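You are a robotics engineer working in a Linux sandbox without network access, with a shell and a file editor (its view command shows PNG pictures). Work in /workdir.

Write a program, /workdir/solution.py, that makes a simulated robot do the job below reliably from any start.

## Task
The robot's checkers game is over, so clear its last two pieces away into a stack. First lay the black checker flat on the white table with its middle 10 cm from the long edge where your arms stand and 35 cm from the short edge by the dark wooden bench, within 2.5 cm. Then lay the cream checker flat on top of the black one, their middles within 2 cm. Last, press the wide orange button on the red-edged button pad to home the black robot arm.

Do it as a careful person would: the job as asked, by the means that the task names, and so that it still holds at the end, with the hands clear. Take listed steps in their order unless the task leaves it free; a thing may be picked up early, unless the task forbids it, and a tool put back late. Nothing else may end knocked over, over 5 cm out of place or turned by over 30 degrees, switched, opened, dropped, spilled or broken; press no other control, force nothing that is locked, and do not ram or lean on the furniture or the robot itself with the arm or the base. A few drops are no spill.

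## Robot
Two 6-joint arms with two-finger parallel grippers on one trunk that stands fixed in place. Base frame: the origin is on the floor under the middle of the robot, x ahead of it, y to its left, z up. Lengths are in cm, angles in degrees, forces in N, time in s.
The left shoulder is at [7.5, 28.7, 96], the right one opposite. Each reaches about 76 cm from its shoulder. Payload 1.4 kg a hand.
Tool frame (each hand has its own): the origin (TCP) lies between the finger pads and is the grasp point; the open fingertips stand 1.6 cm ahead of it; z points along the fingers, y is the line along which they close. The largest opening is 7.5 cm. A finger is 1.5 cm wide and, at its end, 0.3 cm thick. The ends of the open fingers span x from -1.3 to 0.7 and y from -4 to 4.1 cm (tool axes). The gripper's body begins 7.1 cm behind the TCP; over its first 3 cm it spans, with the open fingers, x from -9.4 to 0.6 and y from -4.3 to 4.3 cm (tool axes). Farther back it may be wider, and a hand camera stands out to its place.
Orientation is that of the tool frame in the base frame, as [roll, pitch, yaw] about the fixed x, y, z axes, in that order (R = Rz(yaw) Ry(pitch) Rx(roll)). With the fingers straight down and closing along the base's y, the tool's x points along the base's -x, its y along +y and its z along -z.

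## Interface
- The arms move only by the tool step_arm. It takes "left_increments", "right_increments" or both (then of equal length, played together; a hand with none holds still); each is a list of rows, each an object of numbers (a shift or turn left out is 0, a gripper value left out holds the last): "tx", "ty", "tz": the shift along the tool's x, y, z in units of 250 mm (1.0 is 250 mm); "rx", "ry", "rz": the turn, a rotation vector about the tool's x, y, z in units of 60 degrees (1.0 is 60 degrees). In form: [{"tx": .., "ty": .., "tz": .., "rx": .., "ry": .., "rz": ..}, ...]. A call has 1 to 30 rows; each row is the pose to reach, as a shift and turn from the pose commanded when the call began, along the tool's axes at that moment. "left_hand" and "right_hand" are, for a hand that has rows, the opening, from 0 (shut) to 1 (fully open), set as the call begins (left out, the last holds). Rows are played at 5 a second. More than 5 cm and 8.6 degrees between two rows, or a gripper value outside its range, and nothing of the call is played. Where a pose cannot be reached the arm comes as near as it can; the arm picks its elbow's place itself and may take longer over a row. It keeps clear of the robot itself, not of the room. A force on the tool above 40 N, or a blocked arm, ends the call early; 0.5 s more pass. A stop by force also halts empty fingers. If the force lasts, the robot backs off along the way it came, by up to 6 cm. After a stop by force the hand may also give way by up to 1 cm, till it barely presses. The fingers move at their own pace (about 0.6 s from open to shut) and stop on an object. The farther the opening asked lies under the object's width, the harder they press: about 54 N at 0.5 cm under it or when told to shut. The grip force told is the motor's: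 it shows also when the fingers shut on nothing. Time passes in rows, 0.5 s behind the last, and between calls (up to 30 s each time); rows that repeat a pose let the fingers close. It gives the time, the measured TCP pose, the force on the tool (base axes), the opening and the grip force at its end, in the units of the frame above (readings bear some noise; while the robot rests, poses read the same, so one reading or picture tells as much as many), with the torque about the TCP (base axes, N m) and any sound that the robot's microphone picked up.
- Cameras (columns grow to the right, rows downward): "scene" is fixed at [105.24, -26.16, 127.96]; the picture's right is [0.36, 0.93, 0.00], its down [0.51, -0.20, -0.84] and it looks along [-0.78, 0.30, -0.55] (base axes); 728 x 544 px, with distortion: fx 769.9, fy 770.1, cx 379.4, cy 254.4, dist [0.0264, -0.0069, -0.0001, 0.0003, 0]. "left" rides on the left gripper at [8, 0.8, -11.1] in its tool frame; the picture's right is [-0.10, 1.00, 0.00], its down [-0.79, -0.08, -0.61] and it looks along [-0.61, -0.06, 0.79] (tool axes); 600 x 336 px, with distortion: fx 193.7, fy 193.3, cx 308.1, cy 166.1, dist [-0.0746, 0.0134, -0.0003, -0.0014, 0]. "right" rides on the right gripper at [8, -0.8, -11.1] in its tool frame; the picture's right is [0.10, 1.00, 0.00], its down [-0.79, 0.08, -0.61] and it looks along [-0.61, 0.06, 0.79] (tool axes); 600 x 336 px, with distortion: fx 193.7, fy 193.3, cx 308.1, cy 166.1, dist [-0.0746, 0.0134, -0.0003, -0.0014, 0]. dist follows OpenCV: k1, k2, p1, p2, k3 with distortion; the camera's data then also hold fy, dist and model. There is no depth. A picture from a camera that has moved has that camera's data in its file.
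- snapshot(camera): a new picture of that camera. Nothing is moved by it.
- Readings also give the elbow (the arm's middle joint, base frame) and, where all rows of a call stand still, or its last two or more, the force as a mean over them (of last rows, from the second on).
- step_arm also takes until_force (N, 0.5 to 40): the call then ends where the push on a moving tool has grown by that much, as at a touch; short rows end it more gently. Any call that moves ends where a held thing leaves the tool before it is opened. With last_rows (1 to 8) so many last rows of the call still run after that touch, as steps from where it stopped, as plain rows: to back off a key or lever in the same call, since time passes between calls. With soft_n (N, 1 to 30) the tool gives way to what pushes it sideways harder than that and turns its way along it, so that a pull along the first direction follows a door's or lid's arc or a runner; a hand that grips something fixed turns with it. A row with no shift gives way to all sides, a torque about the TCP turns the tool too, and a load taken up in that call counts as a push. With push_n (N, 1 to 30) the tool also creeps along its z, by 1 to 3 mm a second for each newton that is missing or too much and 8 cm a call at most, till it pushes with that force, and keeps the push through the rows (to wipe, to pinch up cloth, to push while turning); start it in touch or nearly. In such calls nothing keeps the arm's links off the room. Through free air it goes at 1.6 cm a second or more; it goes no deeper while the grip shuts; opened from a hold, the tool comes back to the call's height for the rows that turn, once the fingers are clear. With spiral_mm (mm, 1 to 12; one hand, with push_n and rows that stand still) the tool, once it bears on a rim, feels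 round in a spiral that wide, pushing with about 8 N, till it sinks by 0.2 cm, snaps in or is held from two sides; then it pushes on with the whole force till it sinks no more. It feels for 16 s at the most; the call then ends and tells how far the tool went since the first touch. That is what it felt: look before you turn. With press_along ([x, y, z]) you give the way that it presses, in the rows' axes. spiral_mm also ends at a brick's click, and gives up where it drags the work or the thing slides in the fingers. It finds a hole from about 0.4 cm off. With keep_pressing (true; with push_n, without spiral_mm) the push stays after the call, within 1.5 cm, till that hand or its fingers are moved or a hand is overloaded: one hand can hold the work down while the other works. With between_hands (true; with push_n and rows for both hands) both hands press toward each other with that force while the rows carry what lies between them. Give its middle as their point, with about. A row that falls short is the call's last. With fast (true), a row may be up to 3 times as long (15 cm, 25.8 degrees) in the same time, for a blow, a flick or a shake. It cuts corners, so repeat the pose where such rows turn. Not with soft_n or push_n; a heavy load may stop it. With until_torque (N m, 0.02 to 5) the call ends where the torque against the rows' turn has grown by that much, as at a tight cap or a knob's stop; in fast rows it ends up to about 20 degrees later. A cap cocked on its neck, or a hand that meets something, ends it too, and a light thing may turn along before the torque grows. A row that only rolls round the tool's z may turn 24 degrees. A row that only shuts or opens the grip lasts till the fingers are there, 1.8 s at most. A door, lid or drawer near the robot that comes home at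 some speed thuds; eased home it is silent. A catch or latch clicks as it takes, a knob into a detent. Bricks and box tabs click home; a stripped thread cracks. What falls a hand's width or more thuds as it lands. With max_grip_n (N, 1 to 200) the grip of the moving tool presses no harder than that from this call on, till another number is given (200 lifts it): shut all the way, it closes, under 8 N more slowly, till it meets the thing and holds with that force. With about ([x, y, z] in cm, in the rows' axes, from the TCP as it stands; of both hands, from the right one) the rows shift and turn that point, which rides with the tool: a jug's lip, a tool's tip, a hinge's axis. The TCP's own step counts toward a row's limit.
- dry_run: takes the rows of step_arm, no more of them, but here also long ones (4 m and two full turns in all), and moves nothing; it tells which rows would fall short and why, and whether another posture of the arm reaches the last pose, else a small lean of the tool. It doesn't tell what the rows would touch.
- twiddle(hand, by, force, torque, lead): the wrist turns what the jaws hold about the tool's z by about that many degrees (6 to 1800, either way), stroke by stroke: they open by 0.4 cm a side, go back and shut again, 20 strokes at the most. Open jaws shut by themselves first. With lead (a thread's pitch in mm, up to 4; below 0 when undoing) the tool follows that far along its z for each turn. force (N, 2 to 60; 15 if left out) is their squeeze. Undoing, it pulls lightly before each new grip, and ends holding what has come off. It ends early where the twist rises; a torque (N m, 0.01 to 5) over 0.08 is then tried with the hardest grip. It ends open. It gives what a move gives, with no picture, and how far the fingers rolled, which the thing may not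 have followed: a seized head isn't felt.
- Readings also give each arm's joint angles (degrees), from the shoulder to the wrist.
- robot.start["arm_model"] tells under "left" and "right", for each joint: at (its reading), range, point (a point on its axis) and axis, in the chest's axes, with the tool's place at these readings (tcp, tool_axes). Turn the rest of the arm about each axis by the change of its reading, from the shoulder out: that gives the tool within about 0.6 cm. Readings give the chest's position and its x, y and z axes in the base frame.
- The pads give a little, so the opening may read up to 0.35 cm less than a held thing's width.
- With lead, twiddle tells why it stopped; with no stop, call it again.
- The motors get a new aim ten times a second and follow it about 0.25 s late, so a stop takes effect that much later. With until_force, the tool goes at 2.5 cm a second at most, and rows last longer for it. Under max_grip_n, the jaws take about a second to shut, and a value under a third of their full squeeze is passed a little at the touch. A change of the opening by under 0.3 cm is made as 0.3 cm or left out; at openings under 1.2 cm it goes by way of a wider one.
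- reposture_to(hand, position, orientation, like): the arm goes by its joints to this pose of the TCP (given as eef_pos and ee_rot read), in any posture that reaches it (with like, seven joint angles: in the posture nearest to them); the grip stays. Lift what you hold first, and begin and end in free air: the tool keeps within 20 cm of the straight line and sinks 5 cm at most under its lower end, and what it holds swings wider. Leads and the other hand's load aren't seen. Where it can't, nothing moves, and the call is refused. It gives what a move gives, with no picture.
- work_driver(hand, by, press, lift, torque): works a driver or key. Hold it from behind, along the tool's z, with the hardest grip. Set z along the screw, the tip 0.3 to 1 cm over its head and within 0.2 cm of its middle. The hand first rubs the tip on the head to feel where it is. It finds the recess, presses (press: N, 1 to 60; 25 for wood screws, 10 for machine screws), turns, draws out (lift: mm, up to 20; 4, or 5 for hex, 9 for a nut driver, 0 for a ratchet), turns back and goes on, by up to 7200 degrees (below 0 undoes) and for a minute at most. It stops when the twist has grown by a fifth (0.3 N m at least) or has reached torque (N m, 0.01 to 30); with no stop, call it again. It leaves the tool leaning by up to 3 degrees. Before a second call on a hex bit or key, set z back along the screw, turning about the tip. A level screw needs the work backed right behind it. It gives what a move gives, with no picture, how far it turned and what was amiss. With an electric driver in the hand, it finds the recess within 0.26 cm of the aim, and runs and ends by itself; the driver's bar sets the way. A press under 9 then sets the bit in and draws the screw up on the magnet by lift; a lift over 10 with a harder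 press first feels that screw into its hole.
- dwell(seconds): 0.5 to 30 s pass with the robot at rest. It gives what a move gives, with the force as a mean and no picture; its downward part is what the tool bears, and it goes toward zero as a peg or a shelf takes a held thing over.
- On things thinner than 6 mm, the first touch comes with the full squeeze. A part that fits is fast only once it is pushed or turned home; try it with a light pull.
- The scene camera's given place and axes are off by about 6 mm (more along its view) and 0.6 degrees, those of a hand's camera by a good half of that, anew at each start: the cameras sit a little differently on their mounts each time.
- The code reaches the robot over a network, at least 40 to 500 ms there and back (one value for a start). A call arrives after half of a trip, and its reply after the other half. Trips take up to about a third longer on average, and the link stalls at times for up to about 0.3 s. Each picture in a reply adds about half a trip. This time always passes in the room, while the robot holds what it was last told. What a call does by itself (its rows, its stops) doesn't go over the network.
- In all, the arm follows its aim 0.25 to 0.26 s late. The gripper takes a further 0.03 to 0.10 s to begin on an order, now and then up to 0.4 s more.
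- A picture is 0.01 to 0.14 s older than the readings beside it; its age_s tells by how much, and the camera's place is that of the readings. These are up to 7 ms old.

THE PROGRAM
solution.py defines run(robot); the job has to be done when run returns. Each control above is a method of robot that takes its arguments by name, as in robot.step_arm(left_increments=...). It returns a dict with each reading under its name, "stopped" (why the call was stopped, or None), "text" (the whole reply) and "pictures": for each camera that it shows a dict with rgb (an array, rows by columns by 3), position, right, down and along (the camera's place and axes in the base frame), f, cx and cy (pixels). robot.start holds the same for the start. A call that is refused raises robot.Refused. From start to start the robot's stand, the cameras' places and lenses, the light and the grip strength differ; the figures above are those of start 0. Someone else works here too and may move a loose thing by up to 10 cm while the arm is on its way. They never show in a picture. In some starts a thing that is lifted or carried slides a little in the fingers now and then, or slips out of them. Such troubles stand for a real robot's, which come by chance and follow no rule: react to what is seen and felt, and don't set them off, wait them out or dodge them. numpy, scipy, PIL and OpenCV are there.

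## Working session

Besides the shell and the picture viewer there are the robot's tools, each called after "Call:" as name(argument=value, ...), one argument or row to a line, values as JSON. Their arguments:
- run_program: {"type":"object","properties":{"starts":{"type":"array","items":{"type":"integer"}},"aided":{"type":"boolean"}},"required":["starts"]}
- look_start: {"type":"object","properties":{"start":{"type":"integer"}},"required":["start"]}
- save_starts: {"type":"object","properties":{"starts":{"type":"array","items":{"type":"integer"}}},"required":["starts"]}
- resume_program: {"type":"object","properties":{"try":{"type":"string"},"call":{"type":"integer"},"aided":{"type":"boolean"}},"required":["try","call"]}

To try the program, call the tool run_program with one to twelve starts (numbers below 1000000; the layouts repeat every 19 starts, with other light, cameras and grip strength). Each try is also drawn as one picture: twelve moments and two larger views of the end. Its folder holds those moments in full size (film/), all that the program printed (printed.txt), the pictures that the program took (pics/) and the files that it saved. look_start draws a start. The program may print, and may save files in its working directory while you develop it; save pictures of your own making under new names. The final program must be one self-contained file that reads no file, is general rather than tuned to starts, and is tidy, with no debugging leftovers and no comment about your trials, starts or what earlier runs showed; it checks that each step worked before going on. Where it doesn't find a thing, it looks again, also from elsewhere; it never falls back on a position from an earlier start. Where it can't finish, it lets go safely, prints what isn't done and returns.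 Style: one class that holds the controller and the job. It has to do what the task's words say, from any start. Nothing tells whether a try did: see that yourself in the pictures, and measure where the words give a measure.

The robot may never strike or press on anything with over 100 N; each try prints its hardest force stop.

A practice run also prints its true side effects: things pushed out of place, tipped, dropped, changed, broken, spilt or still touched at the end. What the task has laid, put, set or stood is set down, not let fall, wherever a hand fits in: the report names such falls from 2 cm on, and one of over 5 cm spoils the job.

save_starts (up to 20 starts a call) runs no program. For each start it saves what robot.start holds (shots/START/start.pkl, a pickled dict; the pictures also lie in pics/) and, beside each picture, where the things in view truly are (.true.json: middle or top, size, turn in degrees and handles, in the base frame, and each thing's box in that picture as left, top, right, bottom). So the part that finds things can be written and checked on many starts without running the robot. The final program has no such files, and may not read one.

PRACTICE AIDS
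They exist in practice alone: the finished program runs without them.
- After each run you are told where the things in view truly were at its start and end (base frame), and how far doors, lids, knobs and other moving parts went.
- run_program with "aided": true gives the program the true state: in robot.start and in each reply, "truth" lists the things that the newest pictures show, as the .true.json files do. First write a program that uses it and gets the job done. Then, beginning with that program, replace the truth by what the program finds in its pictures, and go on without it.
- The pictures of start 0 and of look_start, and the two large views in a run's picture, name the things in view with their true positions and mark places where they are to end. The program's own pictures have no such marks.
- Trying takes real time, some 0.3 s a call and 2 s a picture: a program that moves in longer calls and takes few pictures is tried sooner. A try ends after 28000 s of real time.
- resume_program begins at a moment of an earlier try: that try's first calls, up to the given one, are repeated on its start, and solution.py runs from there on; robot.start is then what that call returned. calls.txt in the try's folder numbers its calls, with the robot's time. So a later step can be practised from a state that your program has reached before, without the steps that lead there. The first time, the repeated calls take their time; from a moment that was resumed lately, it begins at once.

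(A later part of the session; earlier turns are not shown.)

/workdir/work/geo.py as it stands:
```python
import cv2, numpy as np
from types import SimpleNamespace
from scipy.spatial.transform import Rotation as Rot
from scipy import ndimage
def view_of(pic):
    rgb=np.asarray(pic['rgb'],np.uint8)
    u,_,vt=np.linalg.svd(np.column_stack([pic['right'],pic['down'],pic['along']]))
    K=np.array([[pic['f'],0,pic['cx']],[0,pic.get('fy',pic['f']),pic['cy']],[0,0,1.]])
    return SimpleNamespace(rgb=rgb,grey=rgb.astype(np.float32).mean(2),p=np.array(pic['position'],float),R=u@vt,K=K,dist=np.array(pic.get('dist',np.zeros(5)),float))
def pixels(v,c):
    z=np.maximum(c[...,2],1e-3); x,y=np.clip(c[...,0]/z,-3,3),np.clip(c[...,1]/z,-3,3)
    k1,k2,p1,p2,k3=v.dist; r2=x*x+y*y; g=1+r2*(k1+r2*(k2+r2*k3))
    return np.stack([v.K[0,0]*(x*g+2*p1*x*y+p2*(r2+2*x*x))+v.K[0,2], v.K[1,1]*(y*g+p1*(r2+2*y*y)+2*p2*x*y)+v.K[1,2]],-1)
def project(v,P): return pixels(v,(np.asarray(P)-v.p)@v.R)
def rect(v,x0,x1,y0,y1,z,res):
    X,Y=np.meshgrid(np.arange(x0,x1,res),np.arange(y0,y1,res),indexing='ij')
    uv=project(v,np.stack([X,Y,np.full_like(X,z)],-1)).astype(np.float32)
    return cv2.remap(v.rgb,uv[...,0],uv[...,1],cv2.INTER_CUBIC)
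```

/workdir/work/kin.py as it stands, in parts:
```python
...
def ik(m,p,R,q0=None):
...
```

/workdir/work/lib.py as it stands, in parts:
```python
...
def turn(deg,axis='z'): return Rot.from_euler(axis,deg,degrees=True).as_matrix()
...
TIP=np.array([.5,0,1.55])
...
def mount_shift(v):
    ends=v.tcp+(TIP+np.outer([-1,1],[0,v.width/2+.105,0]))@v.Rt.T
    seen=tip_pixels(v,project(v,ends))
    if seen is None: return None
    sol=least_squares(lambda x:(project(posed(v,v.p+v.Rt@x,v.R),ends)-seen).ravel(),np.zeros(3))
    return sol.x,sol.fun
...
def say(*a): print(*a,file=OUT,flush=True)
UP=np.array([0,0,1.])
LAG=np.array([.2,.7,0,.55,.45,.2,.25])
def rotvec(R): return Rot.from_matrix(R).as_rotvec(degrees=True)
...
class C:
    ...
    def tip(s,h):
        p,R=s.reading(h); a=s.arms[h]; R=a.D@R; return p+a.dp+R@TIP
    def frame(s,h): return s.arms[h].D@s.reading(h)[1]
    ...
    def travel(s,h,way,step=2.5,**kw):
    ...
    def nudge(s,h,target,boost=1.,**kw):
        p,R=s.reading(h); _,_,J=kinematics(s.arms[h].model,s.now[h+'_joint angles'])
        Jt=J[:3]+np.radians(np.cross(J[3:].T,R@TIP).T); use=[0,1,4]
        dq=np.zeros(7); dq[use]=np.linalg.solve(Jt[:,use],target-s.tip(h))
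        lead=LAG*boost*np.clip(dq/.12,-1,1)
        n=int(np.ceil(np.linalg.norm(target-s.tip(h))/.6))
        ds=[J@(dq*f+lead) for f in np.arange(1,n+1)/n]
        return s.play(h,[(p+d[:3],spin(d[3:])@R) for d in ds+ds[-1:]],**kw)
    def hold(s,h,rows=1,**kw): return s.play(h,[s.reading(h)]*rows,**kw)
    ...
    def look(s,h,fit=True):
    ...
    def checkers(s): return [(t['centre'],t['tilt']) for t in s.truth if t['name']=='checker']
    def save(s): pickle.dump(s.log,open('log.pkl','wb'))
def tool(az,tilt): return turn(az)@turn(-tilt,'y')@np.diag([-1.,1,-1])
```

```bash
cd /workdir; for n in 8 1; do grep -v look runs/007_start$n/out.txt | sed -E 's/ +/ /g'; done
```

```text
tilt 43.0
travel [ 0.09 -0.01 0.17]
travel up [0.06 0. 0.15]
travel dn [-0.03 0.07 0.18]
 nudge 0 [ 0.17 -0.05 -0.24] [-0.24 0.09 -0.46]
 nudge 0.8 [ 0.3 -0.08 0.53] [-0.16 0.14 -0.35]
 nudge 0.4 [ 0.08 -0.07 -0. ] [-0.22 0.1 -0.34]
 nudge 0.2 [-0. -0.05 -0.04] [-0.08 0.14 -0.03]
 relax [-0.11 0.12 -0.09]
travel up [-0.06 0.05 -0.24]
travel dn [-0.25 0.02 -0.22]
 nudge 0 [0.53 0.05 1.41] [-0.38 -0.03 -0.76]
 nudge 0.8 [0.09 0.06 0.25] [-0.81 0. -1.96]
 nudge 0.4 [0.18 0.03 0.42] [-0.57 0.03 -1.32]
 nudge 0.2 [0.16 0.03 0.29] [-0.04 0.05 -0.02]
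 relax [ 0.37 -0.04 1.08]
travel up [-0.13 0.22 -0.33]
travel dn [ 0.05 -0.09 0.17]
 nudge 0 [-0.2 0.11 -0.59] [ 0.35 -0.05 0.84]
 nudge 0.8 [0.24 0.06 0.11] [-0.41 -0.02 -0.79]
 nudge 0.4 [0.23 0.06 0.42] [-0.38 -0.12 -0.51]
 nudge 0.2 [-0.12 0.18 -0.49] [-0.18 -0.1 -0.01]
 relax [-0.33 -0.02 -0.33]
travel up [-0.03 -0.02 -0.18]
travel dn [-0.08 0.08 0.09]
 nudge 0 [ 0.14 -0.07 0.18] [-0.12 0.08 -0.12]
 nudge 0.8 [ 0.14 -0.09 0.13] [-0.12 0.07 -0.01]
 nudge 0.4 [ 0.16 -0.09 0.3 ] [-0.17 0.08 -0.23]
 nudge 0.2 [-0.03 -0.08 0.04] [-0.04 0.12 0.01]
 relax [-0.03 0.08 0.06]
LANDED [-0.21 -0.08 -0.05] z 76.05
 closed 2.01 14.6 [-0.14 -0.08 -0.07]
 lifted 1.98 [-0.26 -0.04 -0.25] [59.9, -7.0, 77.6] 0
 released [([60.2, -7.0, 76.1], 0), ([57.3, -1.1, 76.1], 0)]
LANDED [-0.08 -0.03 -0.1 ] z 76.0
 closed 2.01 13.6 [ 0.05 -0.01 0.16]
 lifted 1.98 [-0.08 -0.1 0.12] [60.2, -7.0, 77.4] 0
 released [([60.1, -6.9, 76.1], 0), ([57.2, -1.1, 76.1], 0)]
LANDED [ 0.33 -0.07 -0.09] z 76.01
 closed 1.98 16.2 [ 0.42 0. -0.07]
 lifted 1.98 [ 0.51 0.01 -0.03] [59.7, -6.7, 76.6] 1
 released [([60.2, -7.0, 76.1], 0), ([57.2, -1.1, 76.1], 0)]
LANDED [-0.83 -0.01 0.15] z 76.25
 closed 1.39 0.1 [-0.75 -0.12 0.22]
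 lifted 0.0 [-1.93 -0.08 0.73] [60.7, -7.3, 76.1] 0
 released [([60.7, -7.3, 76.1], 0), ([57.4, -1.3, 76.1], 0)]
LANDED [-0.75 0.04 -0.06] z 76.04
 closed 1.39 0.1 [-1.24 -0.13 -0.16]
 lifted 0.0 [-3.09 -0.07 0.7 ] [61.3, -7.6, 76.1] 0
 released [([61.3, -7.6, 76.1], 0), ([57.3, -1.3, 76.1], 0)]
LANDED [-1.99 0.09 -0.1 ] z 76.0
 closed 0.0 5.9 [-2.51 0.08 -0.05]
 lifted 0.0 [-3.39 0.04 0.95] [61.3, -7.6, 76.1] 0
 released [([61.3, -7.6, 76.1], 0), ([57.3, -1.3, 76.1], 0)]
tilt 12.0
travel [-0.1 -0.05 0. ]
travel up [-0.15 -0.05 -0.18]
travel dn [ 0.11 -0.04 0.14]
 nudge 0 [-0.28 -0.03 0.02] [ 0.17 -0.05 -0.01]
 nudge 0.8 [ 0.08 -0.03 -0.02] [-0.17 -0.05 0.02]
 nudge 0.4 [ 0.11 -0.1 0.11] [-0.17 -0.02 -0.07]
 nudge 0.2 [-0.13 -0.05 -0.15] [ 0.31 -0.01 0.05]
 relax [ 0.14 -0.08 0.05]
travel up [-0.15 -0. -0.09]
travel dn [0.28 0.17 0.04]
 nudge 0 [-0.18 -0.04 0.12] [ 0.06 0.05 -0.09]
 nudge 0.8 [ 0.3 -0.01 0.16] [-0.25 0.01 -0.22]
 nudge 0.4 [ 0.17 0. -0.23] [-0.13 0.03 -0.08]
 nudge 0.2 [ 0.09 0.03 -0.01] [ 0. 0.04 -0.04]
 relax [ 0.01 0.07 -0.05]
travel up [-0.15 0.04 -0.08]
travel dn [ 0.23 -0.03 0.15]
 nudge 0 [-0.17 -0.01 -0.01] [ 0.11 -0.04 -0.04]
 nudge 0.8 [0.3 0.05 0.11] [-0.35 -0.06 -0.27]
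 nudge 0.4 [ 0.02 0.06 -0.07] [-0.13 -0.06 0.05]
 nudge 0.2 [ 0.05 0.05 -0.1 ] [-0.28 -0.04 -0.09]
 relax [-0.27 -0.01 -0.11]
travel up [ 0.19 0.07 -0.37]
travel dn [ 0.15 -0.08 -0.05]
 nudge 0 [-0.24 0.07 0.04] [ 0.21 -0.04 0.17]
 nudge 0.8 [ 0.12 0.03 -0.02] [-0.05 0.02 -0.04]
 nudge 0.4 [0.33 0.01 0.22] [-0.12 -0.02 -0.08]
 nudge 0.2 [ 0.14 0.05 -0.1 ] [-0.06 -0.08 0.05]
 relax [-0.07 -0.02 -0.03]
LANDED [0.07 0.02 0.04] z 76.14
 closed 1.94 11.4 [0.11 0.13 0.03]
 lifted 1.93 [ 0.1 0.05 -0.02] [49.7, 13.4, 77.1] 1
 released [([49.9, 13.3, 76.1], 0), ([47.2, 18.7, 76.1], 0)]
LANDED [-0.49 0.02 0.05] z 76.15
 closed 2.0 16.4 [-0.5 0.13 0.06]
 lifted 2.0 [-0.46 0.08 0.08] [49.5, 13.4, 77.1] 1
 released [([49.9, 13.3, 76.1], 0), ([47.2, 18.7, 76.1], 0)]
LANDED [ 0.46 0.02 -0. ] z 76.1
 closed 1.71 0.0 [0.51 0.04 0.03]
 lifted 0.0 [ 1.22 -0.11 1.21] [49.1, 13.5, 76.1] 0
 released [([49.1, 13.5, 76.1], 0), ([47.2, 18.9, 76.1], 0)]
LANDED [-0.67 -0.01 0.09] z 76.19
 closed 2.02 13.8 [-0.68 -0.08 0.12]
 lifted 2.0 [-0.62 -0.06 0.18] [48.7, 13.7, 77.2] 1
 released [([49.0, 13.6, 76.1], 0), ([47.1, 18.9, 76.1], 0)]
LANDED [ 0.66 -0.07 0.03] z 76.13
 closed 1.69 0.1 [ 0.67 -0.14 0.02]
 lifted 0.0 [ 1.35 -0.07 1.06] [48.1, 14.0, 76.1] 0
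 released [([48.1, 14.0, 76.1], 0), ([47.0, 18.9, 76.1], 0)]
LANDED [-0.85 -0.15 0. ] z 76.1
 closed 2.0 16.2 [-0.87 -0.04 0.02]
 lifted 2.0 [-0.74 0.05 -0.04] [47.8, 14.2, 77.5] 0
 released [([48.1, 14.1, 76.1], 0), ([46.8, 18.8, 76.1], 0)]
```

```bash
cd /workdir; cat > work/t6.py <<'EOF'
import sys; sys.path.insert(0,'/workdir/work')
from kin import *
f=lambda a,k=2:np.array2string(np.array(a),formatter={'float':lambda x:f'{x:+5.{k}f}'})
idx=[0,1,3,4]
path,a,b=sys.argv[1],int(sys.argv[2]),int(sys.argv[3])
L=pickle.load(open(f'runs/{path}/log.pkl','rb')); m=L[0][1]['arm_model']['left']; pc=pm=np.array(m['at']); k=0
for t,r in L[1:]:
    if 'cmd' not in r: continue
    qr=np.array(r['left_joint angles'])
    qc,_=ik(m,*r['cmd'],qr)
    P=np.array(r['left_eef_pos']); RR=Rot.from_euler('xyz',r['left_ee_rot'],degrees=True).as_matrix()
    qm,_=ik(m,P,RR,qr)
    if a<=k<b: print(k,r['time'],'q',f(qr[idx],1),'asked',f((qc-pm)[idx]),'moved',f((qm-pm)[idx]),'lag',f((qc-qm)[idx]),'Perr',f(P-r['cmd'][0]))
    pc=qc; pm=qm; k+=1
EOF
python3 work/t6.py 007_start8 2 36; echo; python3 work/t6.py 007_start1 2 24
```

```text
2 7.0 q [+34.4 +61.9 +52.1 +23.8] asked [+0.35 +3.22 -2.11 +0.35] moved [+0.16 +2.60 -2.03 +0.45] lag [+0.19 +0.62 -0.08 -0.10] Perr [+0.16 +0.11 +0.59]
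3 8.7 q [+34.3 +71.1 +40.8 +25.7] asked [-0.05 +10.58 -12.83 +2.87] moved [-0.05 +9.22 -11.24 +1.82] lag [-0.00 +1.36 -1.58 +1.05] Perr [+0.11 -0.00 +0.68]
4 9.7 q [+34.4 +71.6 +41.0 +24.5] asked [+0.16 +0.94 -0.07 -0.66] moved [+0.13 +0.44 +0.35 -1.29] lag [+0.03 +0.51 -0.42 +0.63] Perr [+0.19 -0.06 +0.42]
5 10.7 q [+34.3 +71.6 +40.9 +25.7] asked [-0.14 -1.17 -0.10 +1.34] moved [-0.14 +0.01 -0.11 +1.20] lag [-0.00 -1.18 +0.01 +0.15] Perr [-0.23 +0.14 -1.25]
6 11.7 q [+34.4 +71.8 +41.0 +24.1] asked [+0.22 +1.29 -0.12 -1.43] moved [+0.19 +0.12 +0.10 -1.62] lag [+0.03 +1.17 -0.23 +0.18] Perr [+0.30 -0.12 +1.18]
7 13.0 q [+34.2 +72.2 +41.5 +24.4] asked [-0.22 +1.31 -0.18 +1.09] moved [-0.22 +0.46 +0.43 +0.31] lag [+0.01 +0.86 -0.61 +0.79] Perr [+0.22 -0.17 +0.71]
8 14.0 q [+34.4 +72.8 +40.5 +24.3] asked [+0.33 +0.90 -0.06 -0.97] moved [+0.19 +0.72 -1.15 +0.13] lag [+0.14 +0.18 +1.08 -1.11] Perr [+0.20 +0.06 +0.66]
9 15.0 q [+34.3 +72.7 +41.1 +24.4] asked [-0.18 -0.48 -0.02 +0.82] moved [-0.15 -0.19 +0.84 -0.05] lag [-0.03 -0.28 -0.86 +0.87] Perr [-0.14 +0.05 -0.68]
10 16.0 q [+34.4 +72.8 +41.1 +23.9] asked [+0.22 -0.04 -0.02 -1.01] moved [+0.14 +0.15 -0.25 -0.40] lag [+0.08 -0.19 +0.23 -0.61] Perr [-0.09 +0.19 -0.19]
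11 17.1 q [+34.2 +72.8 +40.8 +24.5] asked [-0.14 -0.38 -0.01 +0.21] moved [-0.18 -0.05 -0.06 +0.30] lag [+0.04 -0.33 +0.04 -0.09] Perr [-0.08 +0.09 -0.36]
12 17.9 q [+34.3 +72.8 +41.0 +24.3] asked [+0.00 -0.00 +0.00 -0.00] moved [+0.01 +0.04 -0.00 +0.06] lag [-0.01 -0.04 +0.00 -0.06] Perr [-0.04 +0.00 -0.06]
13 19.3 q [+34.9 +67.6 +40.3 +30.2] asked [+0.87 -6.19 -1.03 +6.15] moved [+0.64 -5.22 -0.62 +5.85] lag [+0.23 -0.97 -0.41 +0.30] Perr [-0.08 +0.34 -1.26]
14 20.8 q [+34.8 +83.1 +16.0 +39.0] asked [+0.02 +16.90 -26.57 +9.73] moved [-0.00 +16.57 -26.57 +9.97] lag [+0.02 +0.33 +0.00 -0.24] Perr [-0.02 +0.10 +0.31]
15 21.8 q [+34.8 +82.7 +14.3 +38.7] asked [+0.04 -0.48 +0.00 -1.05] moved [-0.03 -2.21 +2.12 -2.28] lag [+0.07 +1.73 -2.12 +1.23] Perr [+0.22 -0.05 +0.82]
16 23.2 q [+34.9 +84.0 +15.2 +39.3] asked [+0.14 +3.02 -2.12 +2.14] moved [+0.08 +2.71 -2.12 +2.21] lag [+0.06 +0.31 +0.00 -0.07] Perr [+0.08 +0.03 +0.33]
17 24.2 q [+34.8 +84.1 +15.0 +38.2] asked [-0.09 +0.98 +0.00 -1.64] moved [-0.07 -0.83 +1.86 -2.23] lag [-0.02 +1.81 -1.86 +0.58] Perr [+0.09 -0.07 +0.93]
18 25.2 q [+34.9 +85.1 +16.6 +38.1] asked [+0.15 +1.97 -1.86 +1.30] moved [+0.06 +1.60 +0.39 +0.61] lag [+0.09 +0.37 -2.25 +0.69] Perr [-0.28 +0.32 -0.92]
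19 26.6 q [+34.9 +83.8 +16.4 +36.9] asked [-0.02 -0.73 -2.25 -0.42] moved [-0.05 -1.75 +0.56 -1.62] lag [+0.03 +1.01 -2.81 +1.20] Perr [-0.17 +0.14 -0.47]
20 27.7 q [+34.9 +85.0 +16.6 +37.6] asked [+0.09 +2.55 -2.81 +2.18] moved [+0.01 +0.48 +1.84 -0.22] lag [+0.08 +2.07 -4.66 +2.41] Perr [-0.03 +0.13 -0.23]
21 29.1 q [+34.9 +83.5 +17.6 +36.1] asked [+0.05 -0.52 -2.06 -0.14] moved [+0.01 -0.55 -1.03 -0.42] lag [+0.04 +0.03 -1.03 +0.28] Perr [-0.15 +0.19 -0.59]
22 30.1 q [+34.8 +83.8 +17.5 +36.5] asked [+0.08 +1.69 -1.28 +1.43] moved [-0.05 -0.37 +1.20 -0.34] lag [+0.13 +2.06 -2.49 +1.76] Perr [+0.39 -0.14 +1.05]
23 30.9 q [+34.9 +83.5 +16.1 +36.8] asked [+0.00 +0.00 -0.00 +0.00] moved [+0.09 -0.59 -0.64 +0.04] lag [-0.09 +0.59 +0.64 -0.04] Perr [+0.26 -0.28 +1.09]
24 32.2 q [+34.7 +65.4 +44.4 +28.0] asked [-0.21 -17.57 +25.54 -7.24] moved [-0.24 -17.34 +26.65 -8.01] lag [+0.03 -0.24 -1.11 +0.77] Perr [-0.13 +0.20 -0.82]
25 33.6 q [+34.9 +79.9 +21.2 +36.6] asked [+0.38 +15.47 -23.98 +9.14] moved [+0.28 +14.88 -23.97 +9.00] lag [+0.10 +0.59 -0.01 +0.14] Perr [+0.25 -0.00 +0.68]
26 34.6 q [+34.8 +80.4 +21.6 +36.5] asked [-0.21 +0.98 -0.28 +0.24] moved [-0.17 +0.01 +1.33 -0.64] lag [-0.04 +0.98 -1.62 +0.88] Perr [-0.01 -0.06 +0.21]
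27 35.9 q [+34.9 +79.7 +20.7 +36.4] asked [+0.27 -0.98 -0.71 -0.32] moved [+0.11 -0.32 -1.74 +0.45] lag [+0.15 -0.66 +1.03 -0.77] Perr [+0.01 +0.19 -0.23]
28 37.3 q [+34.8 +81.4 +20.1 +35.9] asked [-0.10 +3.07 -1.84 +0.35] moved [-0.13 +1.54 -0.05 -0.80] lag [+0.03 +1.53 -1.79 +1.15] Perr [+0.19 -0.13 +0.78]
29 38.4 q [+34.9 +80.5 +23.3 +35.3] asked [+0.17 -0.27 -0.09 +1.22] moved [+0.09 -0.56 +2.33 -0.17] lag [+0.08 +0.29 -2.42 +1.39] Perr [-0.16 +0.24 -0.97]
30 39.4 q [+34.8 +80.1 +23.3 +33.9] asked [-0.06 -0.64 -0.41 -1.18] moved [-0.08 -0.76 +0.65 -1.70] lag [+0.03 +0.12 -1.07 +0.52] Perr [-0.12 +0.11 -0.46]
31 40.5 q [+35.0 +80.2 +24.1 +34.5] asked [+0.16 +1.37 -0.46 +1.13] moved [+0.22 +0.14 +0.96 +0.50] lag [-0.06 +1.23 -1.43 +0.63] Perr [+0.05 -0.05 +0.57]
32 41.5 q [+34.7 +79.6 +26.3 +32.1] asked [-0.29 -0.49 -0.22 -1.26] moved [-0.29 -0.83 +2.58 -2.65] lag [-0.00 +0.34 -2.79 +1.39] Perr [-0.37 +0.22 -1.17]
33 42.5 q [+34.9 +78.6 +27.2 +32.2] asked [+0.39 -1.13 -0.31 +0.52] moved [+0.24 -0.72 +0.36 +0.35] lag [+0.15 -0.42 -0.67 +0.17] Perr [-0.15 +0.32 -0.87]
34 43.3 q [+34.9 +78.1 +29.0 +31.1] asked [+0.00 +0.00 -0.00 +0.00] moved [-0.07 -0.54 +1.72 -0.98] lag [+0.07 +0.54 -1.72 +0.98] Perr [-0.08 +0.14 -0.32]
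35 44.8 q [+35.2 +59.7 +55.1 +23.2] asked [+0.57 -19.41 +27.02 -8.57] moved [+0.37 -18.53 +26.42 -8.09] lag [+0.20 -0.89 +0.60 -0.48] Perr [+0.02 +0.19 -0.65]

2 7.4 q [+20.1 +45.4 +75.8 +47.3] asked [-1.05 +2.72 +1.68 -3.46] moved [-0.79 +1.85 +1.85 -3.49] lag [-0.25 +0.86 -0.17 +0.03] Perr [+0.06 -0.20 +0.58]
3 8.8 q [+20.1 +52.6 +69.0 +46.6] asked [-0.09 +8.01 -7.21 -1.18] moved [+0.02 +7.22 -6.81 -0.71] lag [-0.11 +0.79 -0.40 -0.47] Perr [-0.23 -0.05 +0.45]
4 9.9 q [+20.1 +52.8 +69.0 +47.3] asked [-0.13 +0.89 -0.02 +0.58] moved [-0.01 +0.13 +0.02 +0.74] lag [-0.12 +0.76 -0.04 -0.17] Perr [+0.08 -0.13 +0.58]
5 11.0 q [+20.2 +52.8 +69.1 +46.2] asked [-0.09 +0.21 +0.00 -1.19] moved [+0.07 +0.03 +0.03 -1.06] lag [-0.15 +0.18 -0.03 -0.12] Perr [-0.05 -0.10 +0.13]
6 12.2 q [+20.1 +53.8 +69.1 +45.7] asked [-0.18 +1.74 -0.09 -0.71] moved [-0.02 +1.00 +0.04 -0.54] lag [-0.16 +0.74 -0.13 -0.17] Perr [+0.03 -0.15 +0.53]
7 13.3 q [+20.2 +53.7 +69.1 +46.3] asked [-0.12 -0.23 -0.00 +0.73] moved [+0.02 -0.08 +0.05 +0.53] lag [-0.14 -0.15 -0.05 +0.20] Perr [-0.03 -0.11 -0.14]
8 14.3 q [+20.2 +54.1 +69.1 +45.4] asked [-0.14 +1.26 -0.06 -1.17] moved [+0.07 +0.41 -0.02 -0.89] lag [-0.21 +0.85 -0.03 -0.29] Perr [+0.05 -0.21 +0.66]
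9 15.4 q [+20.1 +54.3 +69.1 +45.8] asked [-0.37 +1.00 -0.03 +0.69] moved [-0.10 +0.13 +0.17 +0.29] lag [-0.27 +0.87 -0.21 +0.40] Perr [+0.23 -0.32 +0.60]
10 16.4 q [+20.2 +54.8 +69.0 +45.6] asked [-0.07 +0.88 -0.03 -0.93] moved [+0.04 +0.46 -0.20 -0.16] lag [-0.11 +0.42 +0.17 -0.77] Perr [-0.12 -0.05 +0.40]
11 17.5 q [+20.1 +54.4 +69.2 +44.7] asked [-0.18 -1.00 -0.03 -0.68] moved [-0.09 -0.20 -0.08 -0.71] lag [-0.09 -0.80 +0.05 +0.03] Perr [-0.23 -0.04 -0.62]
12 18.4 q [+20.2 +54.5 +69.0 +45.2] asked [+0.00 +0.00 -0.00 +0.00] moved [+0.12 +0.01 -0.02 +0.41] lag [-0.12 -0.01 +0.02 -0.41] Perr [-0.18 -0.01 +0.00]
13 19.8 q [+21.1 +48.7 +68.3 +52.0] asked [+1.11 -6.90 -0.69 +6.51] moved [+0.95 -5.76 -0.74 +6.89] lag [+0.16 -1.14 +0.05 -0.38] Perr [-0.31 +0.25 -0.87]
14 21.5 q [+20.9 +56.0 +61.6 +50.5] asked [-0.22 +7.58 -6.48 -2.08] moved [-0.26 +7.24 -6.69 -1.55] lag [+0.04 +0.34 +0.21 -0.53] Perr [+0.01 +0.08 +0.37]
15 22.6 q [+21.2 +56.1 +61.1 +52.0] asked [+0.41 +0.29 -0.00 +1.04] moved [+0.30 +0.17 -0.53 +1.56] lag [+0.11 +0.12 +0.52 -0.51] Perr [+0.13 +0.09 +0.32]
16 23.6 q [+21.1 +56.3 +61.1 +51.3] asked [-0.15 +1.01 -0.04 -1.01] moved [-0.11 +0.17 +0.18 -0.85] lag [-0.03 +0.84 -0.22 -0.17] Perr [+0.03 -0.04 +0.59]
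17 24.9 q [+21.1 +57.0 +61.2 +50.3] asked [+0.17 +1.63 -0.11 -0.86] moved [+0.07 +0.71 -0.06 -0.95] lag [+0.10 +0.92 -0.05 +0.10] Perr [+0.29 -0.02 +0.73]
18 25.9 q [+21.1 +57.3 +61.5 +50.9] asked [-0.01 +1.07 -0.03 +1.07] moved [-0.01 +0.26 +0.39 +0.55] lag [-0.01 +0.81 -0.42 +0.51] Perr [+0.21 -0.08 +0.48]
19 27.0 q [+21.1 +57.8 +61.6 +49.5] asked [+0.03 +0.94 -0.04 -1.15] moved [+0.00 +0.48 +0.04 -1.33] lag [+0.03 +0.46 -0.08 +0.18] Perr [+0.17 -0.04 +0.34]
20 28.0 q [+21.1 +57.8 +61.3 +50.6] asked [+0.01 -1.10 -0.05 +1.14] moved [-0.02 -0.06 -0.25 +1.01] lag [+0.03 -1.04 +0.20 +0.13] Perr [-0.12 +0.08 -0.76]
21 29.1 q [+21.1 +58.0 +61.1 +50.1] asked [+0.08 +0.86 -0.03 -0.83] moved [-0.01 +0.19 -0.06 -0.53] lag [+0.08 +0.67 +0.04 -0.29] Perr [+0.12 +0.03 +0.56]
22 30.1 q [+21.1 +57.9 +61.3 +50.1] asked [+0.10 -0.08 +0.00 +0.73] moved [-0.01 -0.08 +0.23 -0.05] lag [+0.11 +0.00 -0.23 +0.78] Perr [+0.23 +0.01 -0.09]
23 31.0 q [+21.0 +58.0 +61.3 +50.1] asked [-0.00 -0.00 +0.00 -0.00] moved [-0.04 +0.15 -0.27 +0.22] lag [+0.04 -0.15 +0.27 -0.22] Perr [+0.02 +0.03 -0.01]
```

```bash
cd /workdir; python3 - <<'EOF'
s=open('work/ctl.py').read()
s=s.replace("LAG=np.array([.2,.7,0,.55,.45,.2,.25])","LAG=np.array([.15,.75,0,.5,.3,.15,.2])\nFINE=np.array([.1,.7,0,0,.15,0,0])")
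s=s.replace("lead=LAG*boost*np.clip(dq/.12,-1,1)","lead=FINE*boost*np.clip(dq/.15,-1,1)")
s+='''
def base_of(h): return np.array([6,30 if h=='left' else -30,96.])
def azimuth(h,P): d=P-base_of(h); return np.degrees(np.arctan2(d[1],d[0]))
def tilt_for(h,P,least=15):
    az=azimuth(h,P); sh=base_of(h)+2*turn(az)[:,0]
    for t in range(least,60):
        R=tool(az,t)
        if np.linalg.norm(P+R@(np.array([-4.4,0,-24.05])-TIP)-sh)<(48. if t<36 else 48.+(t-36)*.16): return t
    return t
END=.28
'''
open('work/ctl.py','w').write(s)
EOF
(cat work/geo.py; grep -v '^from geo' work/board.py; cat work/ctl.py) > work/lib.py
cat work/lib.py > solution.py; cat >> solution.py <<'EOF'
class A(C):
    def snap(s,c):
        v=C.snap(s,c)
        for t in s.truth:
            if t['name']=='checker':
                k=min(s.disc,key=lambda k:np.linalg.norm(s.disc[k]-t['centre'])) if len(s.checkers())==1 else None
        ch=[np.array(c) for c,t in s.checkers()]
        if len(ch)==2:
            e=lambda a,b:np.linalg.norm(a-s.disc['black'])**.5+np.linalg.norm(b-s.disc['cream'])**.5
            if e(*ch)>e(*ch[::-1]): ch=ch[::-1]
            s.disc=dict(black=ch[0],cream=ch[1])
        elif ch: s.disc[k]=ch[0]
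        for t in s.truth:
            if t['name']=='home button': s.button=np.array(t['handles'][0])
        say('   truth',c,s.checkers(),[(t['name'][:6],t['centre'],t['yaw']) for t in s.truth if t['name'] in('checkers board','button pad')])
        return v
    def descend(s,h,P,T):
        for i,ht in enumerate((.55,.15,0,0,0)):
            if (s.tip(h)-P)[2]<ht+.1 and ht>0: continue
            s.nudge(h,P+ht*UP,boost=1+.2*max(0,i-2)); e=(s.tip(h)-P)@T; say('  down',ht,e,s.now[h+'_force'])
            if e[2]<.1: break
    def pick(s,k,goal):
        H='left'
        for _ in range(4):
            b=s.disc[k].copy(); az=azimuth(H,b); T=turn(az); u=T[:,0]; tilt=max(tilt_for(H,b),tilt_for(H,goal)); R=tool(az,tilt); say('PICK',k,b,tilt)
            s.travel(H,[(b+[0,0,6]-2*u,R)],opening=4,tag='hover'); s.look(H)
            if np.linalg.norm(b-s.disc[k])>1: continue
            P=b+[0,0,-.28+END*np.cos(np.radians(tilt))]+u*np.interp(tilt,[12,43],[-.42,-.05])
            s.travel(H,[(P+[0,0,1.4],R)],step=1.2,tag='near'); say(' near',(s.tip(H)-P)@T); s.look(H)
            if np.linalg.norm(b-s.disc[k])>1: continue
            s.descend(H,P,T); s.hold(H,tag='landed'); s.look(H); say(' LANDED',(s.tip(H)-P)@T)
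            s.hold(H,7,opening=0,max_grip_n=20,tag='closed'); say(' closed',s.now[H+'_grip_width'],s.now[H+'_gripper_force'],(s.tip(H)-P)@T)
            off=(s.tip(H)-b)@T
            s.travel(H,[(P+[0,0,1.6],R)],step=.8,tag='lifted'); s.look(H); say(' lifted',s.now[H+'_grip_width'],(s.tip(H)-P)@T,(s.tip(H)-s.disc[k])@T)
            if s.now[H+'_grip_width']>1.7: return tilt,off
            s.hold(H,opening=4)
    def lay(s,k,goal,tilt,off):
        H='left'; az=azimuth(H,goal); T=turn(az); R=tool(az,tilt); P=goal+T@off; say('LAY',k,goal)
        top=np.r_[P[:2],s.tip(H)[2]]
        s.travel(H,[(top,R),(P+1.5*UP,R)],step=1.2,tag='carried'); s.look(H); say(' carried',s.now[H+'_grip_width'],(s.tip(H)-P)@T,(s.tip(H)-s.disc[k])@T)
        if s.now[H+'_grip_width']>1.7:
            s.descend(H,P,T); s.hold(H,tag='set'); s.look(H); say(' SET',(s.tip(H)-P)@T)
            ok=True
        else: ok=False
        s.hold(H,3,opening=3.6,tag='opened'); say(' opened',(s.tip(H)-P)@T)
        s.travel(H,[(s.tip(H)+2*UP,R),(P+7*UP-4*T[:,0],R)],step=1.5,tag='clear'); s.look(H); s.snap('scene')
        return ok
def run(robot):
    x=A(robot); H='left'
    try:
        ch=sorted({tuple(t['centre']) for t in robot.start['truth'] if t['name']=='checker'},key=lambda c:c[1])
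        x.disc=dict(black=np.array(ch[0]),cream=np.array(ch[1])); g=np.array([ch[0][0]-.1,ch[0][1]+16.8,74.28])
        x.travel(H,[(np.array([x.centre[0]-21,x.centre[1]+29,92]),tool(0,20))],opening=7.5,tag='survey'); v=x.look(H,False); x.arms[H].mount=mount_shift(v)[0]; x.look(H)
        for _ in range(3):
            if x.lay('black',g,*x.pick('black',g)): break
        for _ in range(3):
            g=x.disc['black']+[0,0,.56]
            if x.lay('cream',g,*x.pick('cream',g)): break
        x.travel(H,[(x.tip(H)+6*UP-3*np.array([1,0,0]),x.frame(H)),(np.array([40,28,92.]),tool(0,15))],tag='park')
        H='right'; x.snap('scene'); b=x.button; az=azimuth(H,b); T=turn(az); u=T[:,0]; tilt=tilt_for(H,b+UP,8); R=tool(az,tilt); say('BUTTON',b,tilt)
        x.travel(H,[(b+[-7,0,13],tool(0,20))],tag='rsurvey'); x.look(H)
        x.travel(H,[(b+5*UP-u,R)],opening=0,max_grip_n=10,tag='rhover'); x.look(H)
        P=x.button-.4*u+.28*UP
        x.travel(H,[(P+1.3*UP,R)],step=1.2,tag='rnear'); x.look(H)
        x.descend(H,P,T)
        for d in (.3,.6,1.,1.4):
            x.nudge(H,P-d*UP,tag='press'); say(' press',d,(x.tip(H)-P)@T,x.now[H+'_force'],[l for l in x.now['text'].split('\n') if 'sound' in l or 'click' in l],[k for k in x.now if 'sound' in k])
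            x.snap(H); say([t['now'] for t in x.truth if t['name']=='home button'])
        x.travel(H,[(P+2*UP,R),(P+12*UP-8*u,R)],tag='rup'); say(x.now['text'].split('\n')[-3:]); x.snap('scene')
    finally:
        x.save()
EOF
```

```text
(no output)
```

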